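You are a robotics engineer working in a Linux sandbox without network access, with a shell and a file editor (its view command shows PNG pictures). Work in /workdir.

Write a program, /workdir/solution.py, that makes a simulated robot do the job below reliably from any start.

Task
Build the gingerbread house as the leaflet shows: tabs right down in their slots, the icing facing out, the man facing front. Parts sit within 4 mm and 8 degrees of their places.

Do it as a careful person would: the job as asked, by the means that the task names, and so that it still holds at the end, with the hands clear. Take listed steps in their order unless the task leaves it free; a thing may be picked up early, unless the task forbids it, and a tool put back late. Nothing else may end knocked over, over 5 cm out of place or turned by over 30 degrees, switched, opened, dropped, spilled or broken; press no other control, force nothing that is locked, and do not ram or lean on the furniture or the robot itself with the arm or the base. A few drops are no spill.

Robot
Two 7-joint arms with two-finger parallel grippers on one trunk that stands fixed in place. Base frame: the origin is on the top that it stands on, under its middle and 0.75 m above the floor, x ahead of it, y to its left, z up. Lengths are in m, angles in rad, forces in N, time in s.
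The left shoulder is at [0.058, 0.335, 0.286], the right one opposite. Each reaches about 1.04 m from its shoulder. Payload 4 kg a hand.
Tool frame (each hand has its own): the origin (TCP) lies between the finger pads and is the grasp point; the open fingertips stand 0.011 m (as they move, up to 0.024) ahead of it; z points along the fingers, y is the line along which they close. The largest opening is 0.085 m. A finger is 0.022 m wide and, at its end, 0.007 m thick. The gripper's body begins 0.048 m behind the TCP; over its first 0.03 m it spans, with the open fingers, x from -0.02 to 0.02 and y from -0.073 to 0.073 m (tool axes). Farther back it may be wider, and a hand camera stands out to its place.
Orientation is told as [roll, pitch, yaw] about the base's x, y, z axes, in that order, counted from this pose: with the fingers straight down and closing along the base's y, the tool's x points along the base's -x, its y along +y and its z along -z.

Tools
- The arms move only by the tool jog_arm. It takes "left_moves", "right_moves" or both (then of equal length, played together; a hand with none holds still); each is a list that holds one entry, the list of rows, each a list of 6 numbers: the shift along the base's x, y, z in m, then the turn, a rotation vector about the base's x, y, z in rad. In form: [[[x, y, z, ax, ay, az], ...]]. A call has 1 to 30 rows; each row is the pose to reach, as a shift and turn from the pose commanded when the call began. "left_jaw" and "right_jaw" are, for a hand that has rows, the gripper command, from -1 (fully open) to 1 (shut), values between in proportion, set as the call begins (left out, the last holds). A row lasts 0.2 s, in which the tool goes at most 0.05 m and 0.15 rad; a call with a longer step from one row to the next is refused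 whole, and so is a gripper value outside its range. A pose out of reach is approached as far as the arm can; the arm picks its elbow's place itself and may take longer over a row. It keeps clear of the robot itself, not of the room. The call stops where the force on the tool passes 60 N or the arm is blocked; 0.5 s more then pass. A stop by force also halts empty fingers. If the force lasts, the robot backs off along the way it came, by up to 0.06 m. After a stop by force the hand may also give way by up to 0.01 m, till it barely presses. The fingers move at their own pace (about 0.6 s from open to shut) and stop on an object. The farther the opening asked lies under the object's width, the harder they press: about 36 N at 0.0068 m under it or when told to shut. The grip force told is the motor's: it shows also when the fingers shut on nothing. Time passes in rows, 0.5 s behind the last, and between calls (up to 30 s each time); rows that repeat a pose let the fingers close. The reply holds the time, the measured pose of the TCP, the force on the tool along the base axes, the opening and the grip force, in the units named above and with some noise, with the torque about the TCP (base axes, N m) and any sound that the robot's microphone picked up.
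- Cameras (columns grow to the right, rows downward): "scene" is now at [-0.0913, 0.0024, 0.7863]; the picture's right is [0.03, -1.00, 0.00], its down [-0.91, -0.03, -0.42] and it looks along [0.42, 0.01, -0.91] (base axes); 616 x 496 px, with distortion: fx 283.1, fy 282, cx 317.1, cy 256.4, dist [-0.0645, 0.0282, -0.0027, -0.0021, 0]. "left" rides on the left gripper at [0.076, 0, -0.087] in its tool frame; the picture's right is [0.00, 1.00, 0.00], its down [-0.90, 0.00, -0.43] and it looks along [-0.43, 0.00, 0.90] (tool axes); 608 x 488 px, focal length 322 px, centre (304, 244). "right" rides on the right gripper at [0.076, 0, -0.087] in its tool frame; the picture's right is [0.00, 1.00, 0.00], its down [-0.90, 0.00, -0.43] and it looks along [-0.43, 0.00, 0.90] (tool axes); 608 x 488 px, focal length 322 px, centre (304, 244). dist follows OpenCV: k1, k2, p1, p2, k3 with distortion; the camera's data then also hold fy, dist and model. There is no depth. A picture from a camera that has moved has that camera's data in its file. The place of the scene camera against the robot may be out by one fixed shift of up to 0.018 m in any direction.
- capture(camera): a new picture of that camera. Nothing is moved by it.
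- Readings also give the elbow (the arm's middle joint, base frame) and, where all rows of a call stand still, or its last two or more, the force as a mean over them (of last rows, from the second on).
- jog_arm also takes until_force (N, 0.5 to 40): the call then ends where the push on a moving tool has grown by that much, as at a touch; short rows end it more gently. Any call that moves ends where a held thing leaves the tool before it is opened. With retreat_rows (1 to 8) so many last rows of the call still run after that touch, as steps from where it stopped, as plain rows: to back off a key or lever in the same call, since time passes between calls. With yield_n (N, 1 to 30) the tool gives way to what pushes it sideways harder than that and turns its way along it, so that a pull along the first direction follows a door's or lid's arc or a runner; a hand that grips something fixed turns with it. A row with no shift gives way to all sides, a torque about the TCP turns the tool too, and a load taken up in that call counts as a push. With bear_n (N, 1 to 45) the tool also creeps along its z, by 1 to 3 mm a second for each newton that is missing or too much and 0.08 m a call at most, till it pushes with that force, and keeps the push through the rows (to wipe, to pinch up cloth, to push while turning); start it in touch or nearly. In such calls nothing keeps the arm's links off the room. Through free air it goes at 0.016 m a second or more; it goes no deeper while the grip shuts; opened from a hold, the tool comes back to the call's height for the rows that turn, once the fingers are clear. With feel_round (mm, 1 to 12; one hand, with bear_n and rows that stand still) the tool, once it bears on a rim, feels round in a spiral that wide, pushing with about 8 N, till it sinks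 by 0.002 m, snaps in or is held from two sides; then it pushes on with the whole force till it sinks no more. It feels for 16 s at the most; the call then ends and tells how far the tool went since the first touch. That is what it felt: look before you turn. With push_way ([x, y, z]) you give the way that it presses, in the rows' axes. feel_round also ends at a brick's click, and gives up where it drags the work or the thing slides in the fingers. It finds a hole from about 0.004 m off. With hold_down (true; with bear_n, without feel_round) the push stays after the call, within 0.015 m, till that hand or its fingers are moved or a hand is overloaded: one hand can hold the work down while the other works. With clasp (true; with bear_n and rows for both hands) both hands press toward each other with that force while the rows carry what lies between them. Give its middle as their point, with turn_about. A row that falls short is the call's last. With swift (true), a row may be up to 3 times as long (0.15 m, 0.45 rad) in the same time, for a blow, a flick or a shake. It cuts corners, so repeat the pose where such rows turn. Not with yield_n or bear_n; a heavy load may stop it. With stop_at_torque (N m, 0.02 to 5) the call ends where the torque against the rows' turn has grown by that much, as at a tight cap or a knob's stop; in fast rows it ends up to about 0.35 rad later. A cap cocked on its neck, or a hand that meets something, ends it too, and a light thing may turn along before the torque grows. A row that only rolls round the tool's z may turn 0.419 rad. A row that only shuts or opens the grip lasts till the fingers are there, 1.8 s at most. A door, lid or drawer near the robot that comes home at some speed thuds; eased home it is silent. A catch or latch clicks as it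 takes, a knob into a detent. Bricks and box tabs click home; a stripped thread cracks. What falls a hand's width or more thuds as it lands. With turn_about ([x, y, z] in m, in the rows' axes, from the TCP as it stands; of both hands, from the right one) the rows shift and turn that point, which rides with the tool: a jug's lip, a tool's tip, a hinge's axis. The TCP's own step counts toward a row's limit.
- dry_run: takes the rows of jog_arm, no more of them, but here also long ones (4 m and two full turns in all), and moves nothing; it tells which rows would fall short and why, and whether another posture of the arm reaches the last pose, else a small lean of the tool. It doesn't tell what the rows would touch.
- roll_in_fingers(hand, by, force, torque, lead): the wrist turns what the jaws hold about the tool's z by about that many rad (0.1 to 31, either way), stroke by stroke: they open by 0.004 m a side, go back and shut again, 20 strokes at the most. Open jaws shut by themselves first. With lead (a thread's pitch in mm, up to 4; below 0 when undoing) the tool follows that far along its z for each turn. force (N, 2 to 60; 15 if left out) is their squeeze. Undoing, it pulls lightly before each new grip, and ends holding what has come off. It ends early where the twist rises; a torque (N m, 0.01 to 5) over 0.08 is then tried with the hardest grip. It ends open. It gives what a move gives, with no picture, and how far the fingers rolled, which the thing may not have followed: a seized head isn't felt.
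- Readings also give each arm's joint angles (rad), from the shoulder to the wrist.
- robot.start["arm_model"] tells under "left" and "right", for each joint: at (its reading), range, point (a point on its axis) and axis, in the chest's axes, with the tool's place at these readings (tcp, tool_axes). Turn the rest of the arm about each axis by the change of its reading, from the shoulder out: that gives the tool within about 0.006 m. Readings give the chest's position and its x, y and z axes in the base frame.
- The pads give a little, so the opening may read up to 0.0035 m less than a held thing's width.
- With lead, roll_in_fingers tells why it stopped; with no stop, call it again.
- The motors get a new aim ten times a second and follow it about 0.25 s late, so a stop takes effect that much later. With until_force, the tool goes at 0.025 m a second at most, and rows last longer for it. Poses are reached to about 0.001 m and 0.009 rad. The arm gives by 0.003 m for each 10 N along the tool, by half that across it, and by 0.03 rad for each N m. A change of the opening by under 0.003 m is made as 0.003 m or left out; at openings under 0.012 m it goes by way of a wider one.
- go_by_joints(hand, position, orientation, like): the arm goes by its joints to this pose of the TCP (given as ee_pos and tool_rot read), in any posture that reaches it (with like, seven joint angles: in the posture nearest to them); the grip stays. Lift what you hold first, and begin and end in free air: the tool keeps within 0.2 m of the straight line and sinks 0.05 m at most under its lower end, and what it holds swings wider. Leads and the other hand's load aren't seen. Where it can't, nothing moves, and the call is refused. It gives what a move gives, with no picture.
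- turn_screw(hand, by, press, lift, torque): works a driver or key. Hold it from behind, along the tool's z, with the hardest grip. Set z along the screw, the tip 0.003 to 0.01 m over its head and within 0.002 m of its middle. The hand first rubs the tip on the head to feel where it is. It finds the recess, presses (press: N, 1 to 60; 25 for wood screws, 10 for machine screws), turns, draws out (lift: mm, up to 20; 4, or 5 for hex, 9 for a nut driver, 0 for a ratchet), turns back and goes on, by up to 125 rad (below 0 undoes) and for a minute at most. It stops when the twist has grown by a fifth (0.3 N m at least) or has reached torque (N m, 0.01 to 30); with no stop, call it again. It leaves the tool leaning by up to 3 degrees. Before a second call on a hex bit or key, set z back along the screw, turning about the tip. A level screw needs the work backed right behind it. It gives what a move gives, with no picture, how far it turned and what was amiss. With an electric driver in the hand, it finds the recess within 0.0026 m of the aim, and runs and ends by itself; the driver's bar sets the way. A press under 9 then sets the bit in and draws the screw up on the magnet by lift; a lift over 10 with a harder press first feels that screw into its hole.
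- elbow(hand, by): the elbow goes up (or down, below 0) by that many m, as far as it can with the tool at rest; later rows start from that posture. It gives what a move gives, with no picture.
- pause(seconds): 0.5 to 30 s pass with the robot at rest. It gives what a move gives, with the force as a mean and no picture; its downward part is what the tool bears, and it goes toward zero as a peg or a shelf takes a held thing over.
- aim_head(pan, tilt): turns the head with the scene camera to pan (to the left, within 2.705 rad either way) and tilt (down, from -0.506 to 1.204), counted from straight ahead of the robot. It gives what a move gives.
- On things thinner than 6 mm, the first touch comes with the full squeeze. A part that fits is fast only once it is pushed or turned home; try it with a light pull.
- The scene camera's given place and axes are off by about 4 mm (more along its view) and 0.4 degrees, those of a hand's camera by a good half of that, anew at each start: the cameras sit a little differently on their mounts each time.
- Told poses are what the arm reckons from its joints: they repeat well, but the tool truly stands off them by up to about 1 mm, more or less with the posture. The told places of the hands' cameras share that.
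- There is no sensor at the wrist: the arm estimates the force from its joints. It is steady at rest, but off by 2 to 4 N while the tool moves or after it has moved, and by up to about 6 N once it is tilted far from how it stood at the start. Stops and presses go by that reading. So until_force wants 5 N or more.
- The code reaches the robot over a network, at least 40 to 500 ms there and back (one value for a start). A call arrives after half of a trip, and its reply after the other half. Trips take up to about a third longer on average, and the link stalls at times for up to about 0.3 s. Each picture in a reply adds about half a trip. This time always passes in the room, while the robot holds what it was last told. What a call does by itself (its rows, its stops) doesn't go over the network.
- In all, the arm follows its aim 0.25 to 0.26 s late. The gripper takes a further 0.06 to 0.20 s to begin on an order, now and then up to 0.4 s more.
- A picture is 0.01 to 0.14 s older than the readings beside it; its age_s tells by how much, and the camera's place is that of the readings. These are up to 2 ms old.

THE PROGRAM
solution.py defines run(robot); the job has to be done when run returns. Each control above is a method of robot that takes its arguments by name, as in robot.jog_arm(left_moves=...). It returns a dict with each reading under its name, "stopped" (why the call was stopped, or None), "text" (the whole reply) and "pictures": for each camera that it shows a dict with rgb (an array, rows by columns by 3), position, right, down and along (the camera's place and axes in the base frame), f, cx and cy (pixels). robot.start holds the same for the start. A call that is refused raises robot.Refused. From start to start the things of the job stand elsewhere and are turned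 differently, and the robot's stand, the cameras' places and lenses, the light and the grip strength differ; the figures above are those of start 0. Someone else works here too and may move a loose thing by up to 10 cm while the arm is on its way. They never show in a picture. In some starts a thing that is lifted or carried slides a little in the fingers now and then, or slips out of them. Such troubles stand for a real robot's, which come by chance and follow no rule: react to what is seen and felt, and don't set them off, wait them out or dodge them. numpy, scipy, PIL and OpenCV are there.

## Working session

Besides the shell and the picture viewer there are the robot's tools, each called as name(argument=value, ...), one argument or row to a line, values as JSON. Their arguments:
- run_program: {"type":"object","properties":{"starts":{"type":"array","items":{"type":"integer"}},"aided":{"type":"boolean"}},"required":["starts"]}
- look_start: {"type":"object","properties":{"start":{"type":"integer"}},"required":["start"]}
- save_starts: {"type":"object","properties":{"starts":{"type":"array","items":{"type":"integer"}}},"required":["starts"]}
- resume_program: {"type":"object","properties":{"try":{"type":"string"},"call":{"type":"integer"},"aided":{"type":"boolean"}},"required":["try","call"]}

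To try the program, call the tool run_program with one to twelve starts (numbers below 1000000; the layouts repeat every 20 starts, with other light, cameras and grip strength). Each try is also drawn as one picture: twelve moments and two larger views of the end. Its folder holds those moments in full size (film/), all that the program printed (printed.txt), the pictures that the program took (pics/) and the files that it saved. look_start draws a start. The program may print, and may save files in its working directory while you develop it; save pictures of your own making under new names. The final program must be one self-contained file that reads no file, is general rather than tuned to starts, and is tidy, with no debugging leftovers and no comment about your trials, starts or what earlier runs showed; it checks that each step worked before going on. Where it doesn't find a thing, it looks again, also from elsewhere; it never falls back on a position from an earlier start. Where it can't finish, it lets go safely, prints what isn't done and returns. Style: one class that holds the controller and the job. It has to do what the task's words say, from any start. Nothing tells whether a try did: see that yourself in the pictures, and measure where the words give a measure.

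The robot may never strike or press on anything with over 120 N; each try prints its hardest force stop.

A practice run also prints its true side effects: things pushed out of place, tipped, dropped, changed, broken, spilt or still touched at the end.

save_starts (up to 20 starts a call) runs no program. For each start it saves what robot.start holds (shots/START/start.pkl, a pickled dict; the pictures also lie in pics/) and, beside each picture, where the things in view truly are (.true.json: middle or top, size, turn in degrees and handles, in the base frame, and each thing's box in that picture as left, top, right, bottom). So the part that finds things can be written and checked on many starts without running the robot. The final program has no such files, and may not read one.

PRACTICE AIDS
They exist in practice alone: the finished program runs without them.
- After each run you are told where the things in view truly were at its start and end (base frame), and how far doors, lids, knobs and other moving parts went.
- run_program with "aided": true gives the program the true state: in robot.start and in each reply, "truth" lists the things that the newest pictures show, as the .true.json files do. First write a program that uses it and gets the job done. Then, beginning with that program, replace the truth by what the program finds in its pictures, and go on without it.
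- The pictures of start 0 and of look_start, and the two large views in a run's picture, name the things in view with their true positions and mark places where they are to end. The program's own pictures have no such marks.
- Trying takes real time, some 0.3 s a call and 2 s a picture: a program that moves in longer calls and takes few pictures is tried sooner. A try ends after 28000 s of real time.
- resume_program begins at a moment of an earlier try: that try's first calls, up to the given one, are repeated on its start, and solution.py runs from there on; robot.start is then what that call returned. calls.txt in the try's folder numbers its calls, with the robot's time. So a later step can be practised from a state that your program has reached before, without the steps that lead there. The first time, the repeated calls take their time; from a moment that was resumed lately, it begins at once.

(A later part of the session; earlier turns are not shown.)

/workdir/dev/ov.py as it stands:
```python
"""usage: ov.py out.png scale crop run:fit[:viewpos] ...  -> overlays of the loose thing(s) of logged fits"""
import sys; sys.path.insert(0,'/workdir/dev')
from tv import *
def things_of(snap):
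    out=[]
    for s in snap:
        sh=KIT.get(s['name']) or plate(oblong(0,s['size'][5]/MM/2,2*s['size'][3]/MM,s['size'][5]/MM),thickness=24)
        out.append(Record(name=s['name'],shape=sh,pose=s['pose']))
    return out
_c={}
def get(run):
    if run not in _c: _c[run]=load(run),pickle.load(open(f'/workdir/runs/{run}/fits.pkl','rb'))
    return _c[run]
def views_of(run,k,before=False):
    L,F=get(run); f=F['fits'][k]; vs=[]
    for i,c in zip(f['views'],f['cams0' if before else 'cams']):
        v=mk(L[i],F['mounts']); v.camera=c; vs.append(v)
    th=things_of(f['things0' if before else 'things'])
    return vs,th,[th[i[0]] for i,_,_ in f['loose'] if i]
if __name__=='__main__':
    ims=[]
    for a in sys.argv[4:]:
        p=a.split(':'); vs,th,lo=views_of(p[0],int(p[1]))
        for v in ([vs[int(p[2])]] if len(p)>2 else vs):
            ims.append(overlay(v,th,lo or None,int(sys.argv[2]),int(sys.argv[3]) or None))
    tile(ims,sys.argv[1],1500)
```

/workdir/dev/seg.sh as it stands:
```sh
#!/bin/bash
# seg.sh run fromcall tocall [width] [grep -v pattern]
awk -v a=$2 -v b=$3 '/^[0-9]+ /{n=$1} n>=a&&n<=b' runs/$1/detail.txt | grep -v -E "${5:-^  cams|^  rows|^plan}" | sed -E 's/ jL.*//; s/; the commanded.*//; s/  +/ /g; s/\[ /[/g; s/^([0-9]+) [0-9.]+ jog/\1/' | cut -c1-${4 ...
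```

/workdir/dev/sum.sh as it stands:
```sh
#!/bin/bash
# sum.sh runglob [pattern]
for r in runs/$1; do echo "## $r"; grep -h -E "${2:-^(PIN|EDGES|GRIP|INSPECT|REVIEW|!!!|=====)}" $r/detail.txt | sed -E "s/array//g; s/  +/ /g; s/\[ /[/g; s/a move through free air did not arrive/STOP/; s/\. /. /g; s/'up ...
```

View /tmp/a.png

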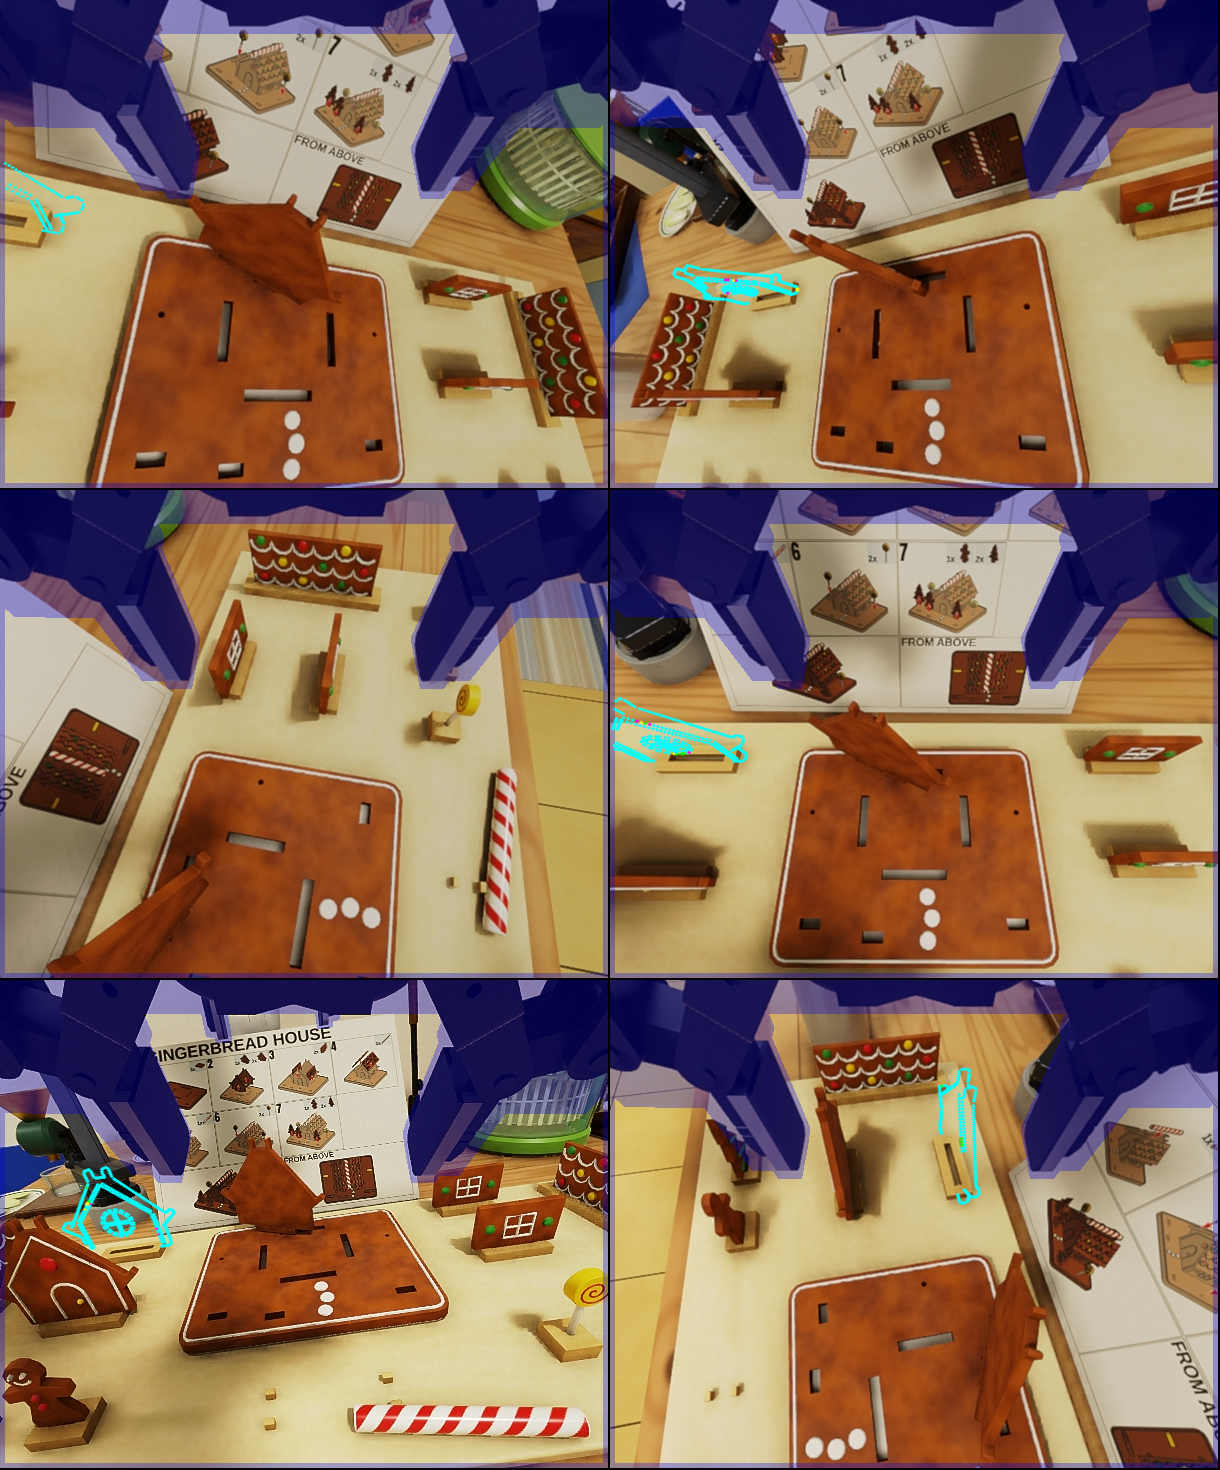

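```bash
cd /workdir; ls runs/021_start152; cat dev/t24.py
```

```text
calls.txt
detail.txt
film
film.png
fits.pkl
log.pkl
pics
printed.txt
solution.py
import sys; sys.path.insert(0,'/workdir/dev')
from ov import *
import sol
for a in sys.argv[1:]:
    run,k=a.split(':'); L,F=get(run); h=F['hunts'][int(k)]; vs=[]
    for i,c in zip(h['views'],h['cams']):
        v=mk(L[i],F['mounts']); v.camera=c; vs.append(v)
    B=sol.HouseBuilder.__new__(sol.HouseBuilder); th=things_of(h['things']); B.site=h['site']; B.ground=th[0]; B.holders=[]
    part=Record(name=h['name'],shape=KIT[h['name']],pose=None,origin=h['origin'],end=h['end'],match=0,hits=0); B.parts=th[1:]+[part]; B.shows=lambda p:True
    B.hunt(vs,part); s=inverse(B.site)@part.pose
    print(a,h['name'],'m %.2f/%d'%(part.match,part.hits),np.round(apply(s,part.shape.middle)*1000),'foot',np.round(s[:3,3]*1000),s[2,:3])
```

```bash
cd /workdir && grep -h -A3 -E "GRIP lollipop right 2[0-9]" runs/0{19,20}_*/detail.txt | grep -E "GRIP|!!!" | cut -c1-130 | head -20; grep -l -E "GRIP lollipop right 2[0-9]" runs/0{19,20}_*/detail.txt; grep -n "lollipop" dev/b_job_019.py | head; grep -n '"lollipop": \[' runs/020_start139/solution.py
```

```text
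GRIP lollipop right 27.6/2.3 27.2/0.1 26.4/0.0 25.6/1.2 25.6/2.8
GRIP lollipop right 26.4/0.1 26.0/0.1 25.6/2.0 25.6/1.3 25.6/2.0
GRIP lollipop right 27.2/0.0 26.0/0.1 25.6/1.2 25.6/2.8
GRIP lollipop right 26.4/0.1 25.6/0.9 24.8/0.4 24.0/0.3 22.8/0.1 22.0/0.0
!!! lollipop: the fingers found no hold on its edges
GRIP lollipop right 26.8/0.1 26.0/0.3 25.6/1.5 25.6/0.7 25.2/2.0
GRIP lollipop right 26.8/0.0 25.6/0.0 25.2/1.2 25.2/2.6
GRIP lollipop right 26.8/0.0 26.0/0.2 25.2/0.5 24.4/1.6 23.6/0.0 22.4/0.2
!!! lollipop: the fingers found no hold on its edges
GRIP lollipop right 26.4/0.0 25.6/0.4 25.2/1.9 25.2/1.0 25.2/2.6
GRIP lollipop right 26.8/0.0 25.6/0.3 24.8/1.0 24.0/1.0 23.2/1.0 22.4/0.4
!!! lollipop: the fingers found no hold on its edges
GRIP lollipop right 26.4/0.1 26.0/0.7 25.6/2.4
GRIP lollipop right 26.8/0.1 26.0/0.6 25.6/1.8 25.6/1.8 25.6/2.6
GRIP lollipop right 27.2/0.0 26.4/0.0 25.6/1.1 25.6/2.4
GRIP lollipop right 26.4/0.1 25.6/0.9 25.6/2.0 24.8/6.9
GRIP lollipop right 26.8/0.0 26.0/1.0 25.6/1.6 25.6/1.0 25.6/2.4
GRIP lollipop right 26.4/0.1 25.6/0.2 25.6/1.9 25.6/1.5 25.6/2.7
runs/019_start133/detail.txt
85:    ("lollipop", place(103, 30, -10)), ("lollipop", place(-103, 30, -10)),
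105:    "man": hold(0, 41, 43.2, across=90, firm=2), "lollipop": hold(0, 59, 10, firm=2),
118:    "lollipop": [edge_hold(0, 59.8, 28, turn, shared=turn == 90) for turn in (90, 50, 130)],
121:           "fir": (42, 10), "man": (42, 10), "lollipop": (26, 16)}
122:TWO_FACED = ("fir", "lollipop", "candy stick")
622:        """Lets go of a part in its place; a lollipop first comes to rest between the loosened fingers."""
623:        if part.name == "lollipop":
682:        if part.name == "lollipop":
731:        press = 0 if part.name in ("lollipop", "candy stick", "roof") else 1 * MM
742:                if self.measure_held(self.faces_front(goal) and part.name != "lollipop") is not None:
650:    "lollipop": [edge_hold(0, z, 4.6, 90) for z in (12, 28)]
```

```bash
cd /workdir && grep -E "^(PIN|HUNT|hunt|EDGES|!!!|plan lolli|NOPLAN|GRIP lolli|search lolli)" runs/019_start133/detail.txt | sed -E 's/array//g; s/  +/ /g; s/\[ /[/g' | cut -c1-140 | sed -n 4,34p
```

```text
!!! candy stick: it is not in the hand
PIN 0 candy stick m 0.22/394 (([1., 24., 112.]), 'up', ([-0.03, -0. , 1. ])) TRUE? [] 0.3
plan lollipop [0. 0. 76.5 0. 0. 180. ] gaps [37. 23.64]
plan lollipop [0. 0. 76.5 0. 0. 180. ] gaps [37. 23.64]
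GRIP lollipop left 9.6/4.7
!!! lollipop: it does not go into its place
!!! lollipop: it does not go into its place
!!! lollipop: it is not in its place
PIN 1 lollipop m 0.48/343 (([184., 16., -9.]), 'up', ([0.12, -0.99, -0. ])) TRUE? [] 0.6
EDGES lollipop right [0. 0. 59.8] offers True gap 2.8 cost 2.2
GRIP lollipop right 27.6/2.3 27.2/0.1 26.4/0.0 25.6/1.2 25.6/2.8
PIN 2 lollipop m 0.48/13 False TRUE? [] 0.1
PIN 3 lollipop m 0.45/123 (([-120., -160., -8.]), 'up', ([0.12, 0.99, -0. ])) TRUE? [] 0.6
EDGES lollipop right [0. 0. 59.8] offers True gap 3.3 cost 1.6
GRIP lollipop right 26.4/0.1 26.0/0.1 25.6/2.0 25.6/1.3 25.6/2.0
PIN 4 lollipop m 0.30/8 False TRUE? [] 0.1
PIN 5 lollipop m 0.42/111 (([-120., -160., -8.]), 'up', ([0.12, 0.99, -0.01])) TRUE? [] 0.5
EDGES lollipop right [0. 0. 59.8] offers True gap 3.6 cost 2.0
GRIP lollipop right 27.2/0.0 26.0/0.1 25.6/1.2 25.6/2.8
PIN 6 lollipop m 0.05/2 False TRUE? [] 0.1
PIN 7 lollipop m 0.46/125 (([-120., -160., -9.]), 'up', ([0.17, 0.98, -0.03])) TRUE? [] 0.6
EDGES lollipop right [0. 0. 59.8] offers True gap 0.7 cost 2.3
GRIP lollipop right 26.4/0.1 25.6/0.9 24.8/0.4 24.0/0.3 22.8/0.1 22.0/0.0
!!! lollipop: the fingers found no hold on its edges
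PIN 8 lollipop m 0.37/95 (([-119., -165., -7.]), 'up', ([-0.08, -1. , 0.03])) TRUE? [] 0.6
EDGES lollipop right [0. 0. 59.8] offers True gap 5.4 cost 1.3
GRIP lollipop right 26.8/0.1 26.0/0.3 25.6/1.5 25.6/0.7 25.2/2.0
PIN 9 lollipop m 0.43/10 False TRUE? [] 0.1
PIN 10 lollipop m 0.44/120 (([-120., -160., -8.]), 'up', ([-0.02, -1. , -0. ])) TRUE? [] 0.6
EDGES lollipop right [0. 0. 59.8] offers True gap 6.3 cost 1.1
GRIP lollipop right 26.8/0.0 25.6/0.0 25.2/1.2 25.2/2.6
```

```bash
cd /workdir && grep -H -A1 "left the tool" runs/0{15,16,17,18,19,20,21}_*/detail.txt | grep -v "^--" | sed -E 's/runs\///; s/\/detail.txt//; s/ jL.*//; s/  +/ /g; s/\[ /[/g; s/F \[[^]]*\]//; s/; the comm.*//' | cut -c1-170 | head -50
```

```text
015_start106:177 300.6 jog 2 [104.4 24.3 66.9]  w 0.0093 0.4 stopped in row 2 (left hand): the held thing left the tool
015_start106-178 302.6 jog 6 [103.6 29.8 66.7]  w 0.0099 1.0 
015_start116:208 363.1 jog 2 [106.9 33.7 66.6]  w 0.0101 1.4 stopped in row 2 (left hand): the held thing left the tool
015_start116-209 365.1 jog 6 [103.4 30.3 66.6]  w 0.0101 2.0 
015_start116:243 425.5 jog 6 [103.3 29.3 66.9]  w 0.0104 0.0 stopped in row 6 (left hand): the held thing left the tool
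015_start116-Traceback (most recent call last):
016_start121:140 263.3 jog 2 r [-44.7 -118.6 10.3]  w 0.0512 0.1 stopped in row 2 (right hand): the held thing left the tool
016_start121-141 264.4 jog 1 r [-44.6 -118.6 10.4]  w 0.0556 0.0 
016_start122:26 71.2 jog 2 l [196. -141.4 64.2]  w 0.0092 2.9 stopped in row 2 (left hand): the held thing left the tool
016_start122-GRIP lollipop left 1 0.0092 2.9
016_start125:141 270.9 jog 2 l [-24. -130.1 235.4]  w 0.0428 0.1 stopped in row 2 (left hand): the held thing left the tool
016_start125-142 271.9 jog 1 l [-24. -130.1 235.4]  w 0.048 0.1 
016_start125:151 293.0 jog 8 l [-190.3 -77.8 139.3]  w 0.0387 0.0 stopped in row 6 (left hand): the held thing left the tool
016_start125-!!! man: a move through free air did not arrive
019_start132:361 540.8 jog 2 l [-195.1 -154.1 45.6]  w 0.0433 1.8 stopped in row 2 (left hand): the held thing left the tool
019_start132-362 541.8 jog 1 l [-195.2 -154.1 45.8]  w 0.0467 0.0 
019_start133:163 333.4 jog 15 l [1.3 31.9 165.7]  w 0.014 0.1 stopped in row 15 (left hand): the held thing left the tool
019_start133-!!! candy stick: a move through free air did not arrive
019_start133:302 560.7 jog 2 r [180.9 15.4 11.3]  w 0.0272 0.1 stopped in row 2 (right hand): the held thing left the tool
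019_start133-303 561.9 jog 1 r [180.9 15.4 11.3]  w 0.0324 0.0 
019_start134:242 405.1 jog 2 l [-194.3 -154.6 45.9]  w 0.0449 0.1 stopped in row 2 (left hand): the held thing left the tool
019_start134-243 406.6 jog 1 l [-194.3 -154.6 45.8]  w 0.0476 0.0 
020_start137:283 444.1 jog 2 l [-194.6 -153.9 45.3]  w 0.0449 0.1 stopped in row 2 (left hand): the held thing left the tool
020_start137-284 445.4 jog 1 l [-194.6 -153.9 45.3]  w 0.048 0.1 
020_start139:356 657.9 jog 2 l [-194.9 -153.9 45.7]  w 0.0432 1.9 stopped in row 2 (left hand): the held thing left the tool
020_start139-357 659.1 jog 1 l [-194.8 -154. 45.7]  w 0.0471 0.0 
020_start141:84 149.2 jog 16 l [-160.3 22.1 143.7]  w 0.0067 0.1 stopped in row 15 (left hand): the held thing left the tool
020_start141-!!! wall: a move through free air did not arrive
020_start145:220 366.2 jog 2 l [-195.4 -153.9 45.5]  w 0.0423 0.4 stopped in row 2 (left hand): the held thing left the tool
020_start145-221 367.2 jog 1 l [-195.5 -153.8 45.5]  w 0.0473 0.0 
021_start148:616 1071.4 jog 5 r [-26.4 -180.2 34.7]  w 0.0039 0.1 stopped in row 5 (right hand): the held thing left the tool
021_start148-!!! lollipop: it has slipped out of the fingers
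021_start148:748 1348.9 jog 23 r [-31.8 -141.2 190.3]  w 0.0036 0.1 stopped in row 22 (right hand): the held thing left the tool
021_start148-!!! lollipop: it has slipped out of the fingers
021_start148:905 1663.0 jog 24 r [-68.5 -163.9 177.7]  w 0.0039 0.2 stopped in row 11 (right hand): the held thing left the tool
021_start148-!!! lollipop: it has slipped out of the fingers
021_start149:318 593.5 jog 2 l [-194.7 -154.4 45.2]  w 0.0429 0.9 stopped in row 2 (left hand): the held thing left the tool
021_start149-319 594.7 jog 1 l [-194.7 -154.4 44.9]  w 0.0477 0.0 
021_start150:352 610.6 jog 2 l [-195.4 -154. 45.8]  w 0.0428 0.0 stopped in row 2 (left hand): the held thing left the tool
021_start150-353 611.7 jog 1 l [-195.4 -154. 45.8]  w 0.0477 0.0 
021_start152:613 1218.0 jog 27 r [-13.5 -140.3 187.5]  w 0.0033 0.0 stopped in row 24 (right hand): the held thing left the tool
021_start152-!!! lollipop: it has slipped out of the fingers
021_start152:878 1804.2 jog 5 r [-215.1 17.3 34.3]  w 0.0039 0.0 stopped in row 5 (right hand): the held thing left the tool
021_start152-!!! lollipop: it has slipped out of the fingers
021_start152:971 2024.9 jog 19 r [-179. -19.1 176.4]  w 0.0024 0.1 stopped in row 13 (right hand): the held thing left the tool
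021_start152-!!! lollipop: it has slipped out of the fingers
021_start153:249 407.2 jog 2 l [-194.9 -153.8 45.6]  w 0.0449 0.2 stopped in row 2 (left hand): the held thing left the tool
021_start153-250 408.2 jog 1 l [-195. -153.9 45.7]  w 0.0473 0.1 
021_start154:443 718.1 jog 2 l [-195.8 -153.8 45.3]  w 0.042 0.0 stopped in row 2 (left hand): the held thing left the tool
021_start154-444 719.1 jog 1 l [-195.5 -154. 45.6]  w 0.0473 0.2 
```

```bash
cd /workdir && bash dev/sum.sh "021_start157" '^(PIN|EDGES|NOEDGES|NOPLAN|DRAG|!!!)' 130 | head -30; grep -n "does not go into" runs/021_start154/detail.txt | head -2; bash dev/seg.sh 021_start154 95 135 150 '^  cams|^plan' | grep -v "^[0-9]* 1 l" | head -40
```

```text
## runs/021_start157
!!! FORCED DROP roof 8 18
!!! roof: it has slipped out of the fingers
PIN 0 roof m 0.82/753 (([-112., 7., 7.]), ([0.01, 1. , -0.01])) TRUE? [] 25.3
EDGES roof right [-50. 0. 37.3] offers True gap 8.6 cost 1.4
PIN 1 roof m 0.08/42 False TRUE? [] 3.3
!!! roof: it has slipped out of the fingers
PIN 2 roof m 0.74/613 (([102., -101., 4.]), ([0.18, 0.98, 0. ])) TRUE? [] 23.8
EDGES roof right [50. 0. 37.3] offers True gap 10.4 cost 1.4
!!! roof: it has slipped out of the fingers
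PIN 3 roof m 0.75/620 (([101., -101., 5.]), ([0.18, 0.98, 0.01])) TRUE? [] 24.4
EDGES roof right [60. 0. 37.3] offers True gap 8.7 cost 1.6
!!! roof: the fingers found no hold on its edges
PIN 4 roof m 0.77/650 (([101., -99., 6.]), ([0.19, 0.98, -0.05])) TRUE? [] 26.6
EDGES roof right [50. 0. 37.3] offers True gap 8.5 cost 4.4
PIN 5 roof m 0.04/20 False TRUE? [] 3.3
PIN 6 roof m 0.72/404 (([112., -151., 0.]), ([0.04, 1. , -0.01])) TRUE? [] 24.9
EDGES roof right [-25. 0. 37.3] offers False gap 9.3 cost 6.5
PIN 7 roof m 0.87/468 (([-60., -160., -2.]), ([0. , 0.97, -0.23])) TRUE? [] 25.5
EDGES roof right [0. 0. 37.3] offers False gap 4.2 cost 6.7
PIN 8 roof m 0.85/475 (([100., -160., -5.]), ([-0.05, 1. , 0.01])) TRUE? [] 25.2
EDGES roof right [25. 0. 37.3] offers False gap 5.0 cost 7.1
PIN 9 roof m 0.88/498 (([61., -161., -1.]), ([0.04, 1. , -0.08])) TRUE? [] 31.7
EDGES roof right [-60. 0. 37.3] offers True gap 4.3 cost 2.5
!!! roof: STOP
PIN 10 roof m 0.81/487 (([77., -163., -5.]), ([-0.06, 1. , 0.01])) TRUE? [] 20.5
EDGES roof right [0. 0. 37.3] offers False gap 7.5 cost 9.3
PIN 11 roof m 0.72/406 (([-60., -160., -1.]), ([-0.11, 0.99, -0.08])) TRUE? [] 22.8
EDGES roof right [60. 0. 37.3] offers True gap 8.2 cost 4.9
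!!! roof: STOP
246:!!! wall: it does not go into its place
299:!!! wall: it does not go into its place
95 14 l [-99.9 19.5 219.2] F [0.6, -0.1, 0.8] w 0.0848 0.2 
 fit 50 9 wall m 0.03/29 moved [-0.13 -1.77 -2.59 -0.45 0.14 -0.23] at [229.32 -15.83 -15.25 0.17 0.3 0.49]
 fit 51 9 wall m 0.60/641 moved [1.3 2.73 -0.16 4.31 -3.16 1.25] at [75.3 0.61 1.38 0.62 0.26 0.39]
 fit 52 9 wall m 0.59/639 moved [-0.14 2.97 -0.97 4.01 -0.66 1.31] at [75.35 0.6 1.37 0.61 0.17 0.38]
 fit 53 9 wall m 0.60/642 moved [-0.49 2.48 -1.64 2.16 0.6 0.65] at [75.37 0.65 1.36 0.66 0.14 0.37]
 fit 54 9 wall m 0.39/424 moved [0.34 -5.77 -0.56 -8.81 0.42 -1.69] at [75.45 -0.06 70.07 -0.57 179.68 1.43]
 fit 55 9 wall m 0.37/407 moved [1.95 -6.26 -0.41 -9.27 -0.97 -1.77] at [75.74 0.03 70.26 0.63 -179.81 -0.96]
 fit 56 9 wall m 0.60/643 moved [0.14 0.22 -0.04 0.22 -0.18 -0.05] at [75.43 0.82 1.35 0.84 0.08 0.34]
 fit 57 9 wall m 0.43/473 moved [1.47 -1.79 -0.07 -4.53 -2.32 -0.63] at [75.21 -0.87 70.1 -1.08 179.08 3.3 ]
 fit 58 9 wall m 0.42/464 moved [1.11 -1.68 0.53 -4.54 -1.46 -0.75] at [75.14 -0.9 70.05 -1.14 178.94 3.43]
 fit 59 9 wall m 0.42/464 moved [0.68 -1.86 0.43 -4.9 -1.16 -0.44] at [75.12 -0.89 70.05 -1.11 178.92 3.38]
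 fit 60 9 wall m 0.59/640 moved [1.05 3.22 -0.42 4.62 -2.47 0.51] at [75.31 0.58 1.38 0.58 0.24 0.4 ]
 fit 61 9 wall m 0.59/637 moved [2.27 2.7 -1.51 2.81 -3.98 0.12] at [75.29 0.65 1.39 0.66 0.27 0.38]
 fit 62 9 wall m 0.59/635 moved [2.23 3.19 -1.21 3.46 -3.76 0.29] at [75.28 0.59 1.39 0.6 0.26 0.39]
 fit 63 9 wall m 0.38/402 moved [3.28 1.24 -0.89 1.29 -4.82 -0.01] at [76.83 4.5 13.93 5.82 -1.38 -0.16]
 fit 64 9 wall m 0.48/407 moved [-1.78 0.12 1.2 -0.35 2.27 0.19] at [74.64 -1.04 70.05 -173.83 0.73 -4.24]
 fit 65 9 wall m 0.31/325 moved [0.6 1.47 -0.94 1.53 1.36 -0.5 ] at [87.78 4.97 13.26 6.01 -21.82 -1.48]
 fit 66 9 wall m 0.31/345 moved [-0.38 0.03 0.26 -0.82 -1.23 -0.93] at [98.58 -1.3 70.75 2.37 -144.36 -8.23]
 fit 67 9 wall m 0.31/289 moved [1.16 -0.29 0.41 -4.38 -2.23 1.72] at [65.84 0.9 55.61 2.46 158.6 4.55]
 fit 68 9 wall m 0.31/290 moved [0.32 -1.03 0.42 -5.4 -1.2 2.59] at [65.85 0.94 55.47 2.49 158.02 4.26]
 fit 69 9 wall m 0.59/638 moved [0.02 0.02 -0. 0.02 -0.01 -0. ] at [75.45 0.84 1.34 0.85 0.07 0.34]
 fit 70 9 wall m 0.43/465 moved [0.75 -1.86 0.18 -4.62 -0.99 -0.74] at [75.12 -0.9 70.07 -1.13 178.97 3.34]
 fit 71 9 wall m 0.42/458 moved [1.5 -1.87 0.13 -4.88 -1.27 -0.56] at [75.14 -0.9 70.01 -1.18 178.9 3.57]
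 fit 72 9 wall m 0.46/498 moved [0.49 -0.03 1.62 -2.51 -0.82 -1.35] at [75.16 -0.94 69.74 -0.46 178.62 5.05]
 fit 73 9 wall m 0.45/489 moved [0.3 -0.33 1.39 -2.46 -0.55 -1.17] at [75.14 -0.93 69.71 -0.51 178.6 5.02]
 fit 74 9 wall m 0.60/642 moved [1.74 3.28 -0.76 4.7 -3.6 0.57] at [75.29 0.57 1.39 0.58 0.26 0.4 ]
 fit 75 9 wall m 0.60/643 moved [-0.56 0.3 -0.95 -0.02 -0.03 1.36] at [75.4 0.79 1.35 0.8 0.12 0.35]
 fit 76 9 wall m 0.59/635 moved [2.36 0.45 -1.35 -0. -3.13 0.66] at [75.35 0.8 1.39 0.82 0.22 0.36]
 fit 77 9 wall m 0.60/642 moved [-1.92 -0.27 -0.96 -0.25 1.53 0.86] at [75.51 0.97 1.33 0.97 0.02 0.32]
 fit 78 9 wall m 0.52/460 moved [-2.48 1.33 -2.01 1.14 3.5 -0.36] at [77.25 6.43 0.99 -2.33 -9.41 179.31]
PIN 0 wall m 0.59/638 (array([75., 0., 32.]), 'up', array([0. , 0.01, 1. ])) TRUE? [] 16.9
98 9 r [-260.3 -500. 250.7] F [0.2, -0.2, -1.7] w 0.0853 0.1 
99 7 l [76.1 -1. 124.8] F [-0.1, 0.1, -0.1] w 0.0185 0.1 
 fit 79 [35] wall m 0.61/91 moved [0.38 -0.78 -0.02 -0.15 0.01 -0.65] at [75.84 0.06 1.31 0.71 0.08 -0.31]
 fit 80 [35] wall m 0.61/91 moved [0.43 -0.79 -0.02 -0.15 0.01 -0.65] at [75.89 0.06 1.31 0.7 0.08 -0.31]
101 4 l [91.4 -1.8 122.7] F [1.7, 0.1, -0.2] w 0.0185 0.0 
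102 8 lU [79.3 -0.9 69.1] F [0.2, -0.2, 0.9] w 0.0185 0.1 
103 2 l [79.4 -0.8 69.2] F [0.1, -0.3, 1.0] w 0.008 2.9 
105 2 l [79.4 -0.8 69.1] F [0.2, -0.2, 0.9] w 0.008 2.0 
107 2 l [79.4 -0.8 69.1] F [0.1, -0.2, 0.9] w 0.008 1.1 
```

```bash
cd /workdir && sed -n 196,232p runs/021_start154/detail.txt | grep -v "^  cams" | sed -E 's/ jL.*//; s/; the commanded.*//; s/  +/ /g; s/\[ /[/g' | cut -c1-170; grep "^plan wall" runs/021_start154/detail.txt; sed -n 299,330p runs/021_start154/detail.txt | grep -E "SEATED|INSPECT|!!!"
```

```text
 fit 82 [36, 37] wall m 0.76/248 moved [0.18 0.26 -0.18 0.27 -0.16 -0.03] at [-158.94 22.11 75. 0.35 -0.39 -0.25]
 fit 83 [36, 37] wall m 0.75/247 moved [0.2 0.19 -0.21 0.25 -0.18 0.04] at [-158.93 22.05 74.98 0.33 -0.41 -0.18]
 fit 84 [36, 37] wall m 0.77/250 moved [-1.59 0.26 -0.16 0.26 1.79 -0.05] at [-158.92 22.11 75. 0.34 -0.43 -0.26]
 fit 85 [36, 37] wall m 0.75/247 moved [-1.58 0.19 -0.19 0.25 1.77 0.04] at [-158.9 22.04 74.98 0.33 -0.45 -0.17]
118 228.8 jog 17 l [-50.1 18.9 77.8] F [0.5, -1.0, 0.1] w 0.0076 4.4 
 rows 1 157 94
 fit 87 [38, 39] wall m 0.45/19 moved [0.07 0.03 -0.12 -0.01 -0.01 0.02] off [0.26 1.48 18.28 -0.03 -0.1 0.31]
121 231.2 jog 7 lU [-51.3 19. 59.1] F [0.4, -0.3, 1.6] w 0.0076 5.2 
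 rows 16 157 7
124 232.7 jog 3 l [-51.8 18.2 80.8] F [-0.1, 0.3, -0.4] w 0.0076 4.7 
125 237.3 jog 20 l [-156.7 22.5 143.2] F [-1.2, -0.6, 1.3] w 0.0076 5.0 
 fit 89 [42, 43] wall m 0.74/239 moved [0.15 0.03 0.03 0.04 -0.31 -0.06] at [-159.46 21.96 74.66 -0.12 -0.41 -0.12]
 fit 90 [42, 43] wall m 0.75/245 moved [0.16 -0.02 0.04 0.08 -0.29 0.04] at [-159.45 21.91 74.68 -0.09 -0.39 -0.02]
 fit 91 [42, 43] wall m 0.74/240 moved [-1.64 0.04 0.05 0.04 1.66 -0.08] at [-159.45 21.97 74.66 -0.12 -0.45 -0.13]
 fit 92 [42, 43] wall m 0.74/242 moved [-1.62 -0.03 0.06 0.06 1.68 0.02] at [-159.43 21.9 74.68 -0.11 -0.43 -0.03]
128 242.0 jog 17 l [-50.9 19.1 77.8] F [0.6, -0.4, -0.2] w 0.0076 5.0 
 rows 1 152 102
 fit 94 [44, 45] wall m 0.47/21 moved [-0.02 0.07 -0.05 -0.03 0.05 -0.06] off [-0.62 1.23 18.37 0.32 0.17 -0.1 ]
131 244.3 jog 6 lU [-51.6 18.4 58.8] F [-0.7, 0.5, 2.2] w 0.0076 4.8 
 rows 13 152 12
134 245.8 jog 3 l [-51.4 18.3 80.2] F [-0.7, -0.9, -0.2] w 0.0076 5.1 
135 250.5 jog 20 l [-156.8 21.9 143.7] F [-1.2, -0.1, -0.1] w 0.0076 4.9 
 fit 96 [48, 49] wall m 0.74/239 moved [-0.2 0.07 0.2 0.09 0.19 -0.07] at [-160.54 21.91 75.22 0.06 0.24 -0.22]
 fit 97 [48, 49] wall m 0.74/242 moved [-0.19 0.04 0.2 0.11 0.22 0. ] at [-160.53 21.88 75.22 0.09 0.28 -0.15]
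 fit 98 [48, 49] wall m 0.74/239 moved [-1.99 0.07 0.23 0.08 2.16 -0.09] at [-160.53 21.91 75.22 0.06 0.21 -0.22]
 fit 99 [48, 49] wall m 0.74/242 moved [-1.96 -0. 0.24 0.09 2.2 0.03] at [-160.51 21.84 75.23 0.07 0.25 -0.11]
138 255.2 jog 17 l [-50.7 18.2 77.5] F [0.3, -1.0, 1.5] w 0.0076 5.0 
 rows 1 144 94
 fit 101 [50, 51] wall m 0.44/19 moved [-0.02 0.02 -0.06 -0.02 0.04 -0.03] off [0.56 1.02 18.21 -0. -0.05 0.02]
141 257.5 jog 6 lU [-51.6 19. 58.4] F [-1.2, 0.6, 2.6] w 0.0076 5.2 
 rows 12 144 19
144 259.0 jog 3 l [-50.9 18.8 80.3] F [0.7, -0.5, 0.4] w 0.0076 4.8 
plan wall [  0.    0.   68.5   0.    0.  180. ] gaps [35. 13.]
plan wall [  0.    0.   68.5   0.    0.  180. ] gaps [35. 13.]
plan wall [  0.    0.   68.5   0.    0.  180. ] gaps [ 1.8 13. ]
plan wall [  3.64   0.    68.12  18.82   0.   179.01] gaps [2.7 3.7]
plan wall [ 0.   0.  68.5  0.   0.   0. ] gaps [35.   13.02]
plan wall [ 0.   0.  68.5  0.   0.   0. ] gaps [35.   13.02]
!!! wall: it does not go into its place
```

```bash
cd /workdir && for r in runs/0{19,20,21}_*; do awk -v r=$(basename $r) '/^=====/{p=$2} /^  rows/{ if ($2>3||$2<-3||$4<0.35*$3) print r,p,$2,$3,$4}' $r/detail.txt; done | awk '{k=$1" "$2; a[k]=a[k]" | "$3" "$4" "$5} END{for(k in a) print k,a[k]}' | sort | cut -c1-170; cat runs/0{19,20,21}_*/detail.txt | grep -c "^  rows"
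```

```text
019_start129 lollipop  | 11 896 1026
019_start131 lollipop  | 10 1018 1221
019_start133 lollipop  | 5 1015 1107 | 5 1508 1935
020_start144 candy  | -20 1629 947 | 20 2441 1096 | -16 687 913 | -18 331 763 | -20 252 670
021_start154 wall  | 16 157 7 | 13 152 12 | 12 144 19 | 10 135 21 | 16 133 8 | 4 138 7 | 15 141 14 | 4 137 5 | 5 139 7 | 15 145 10 | 1 135 4
376
```

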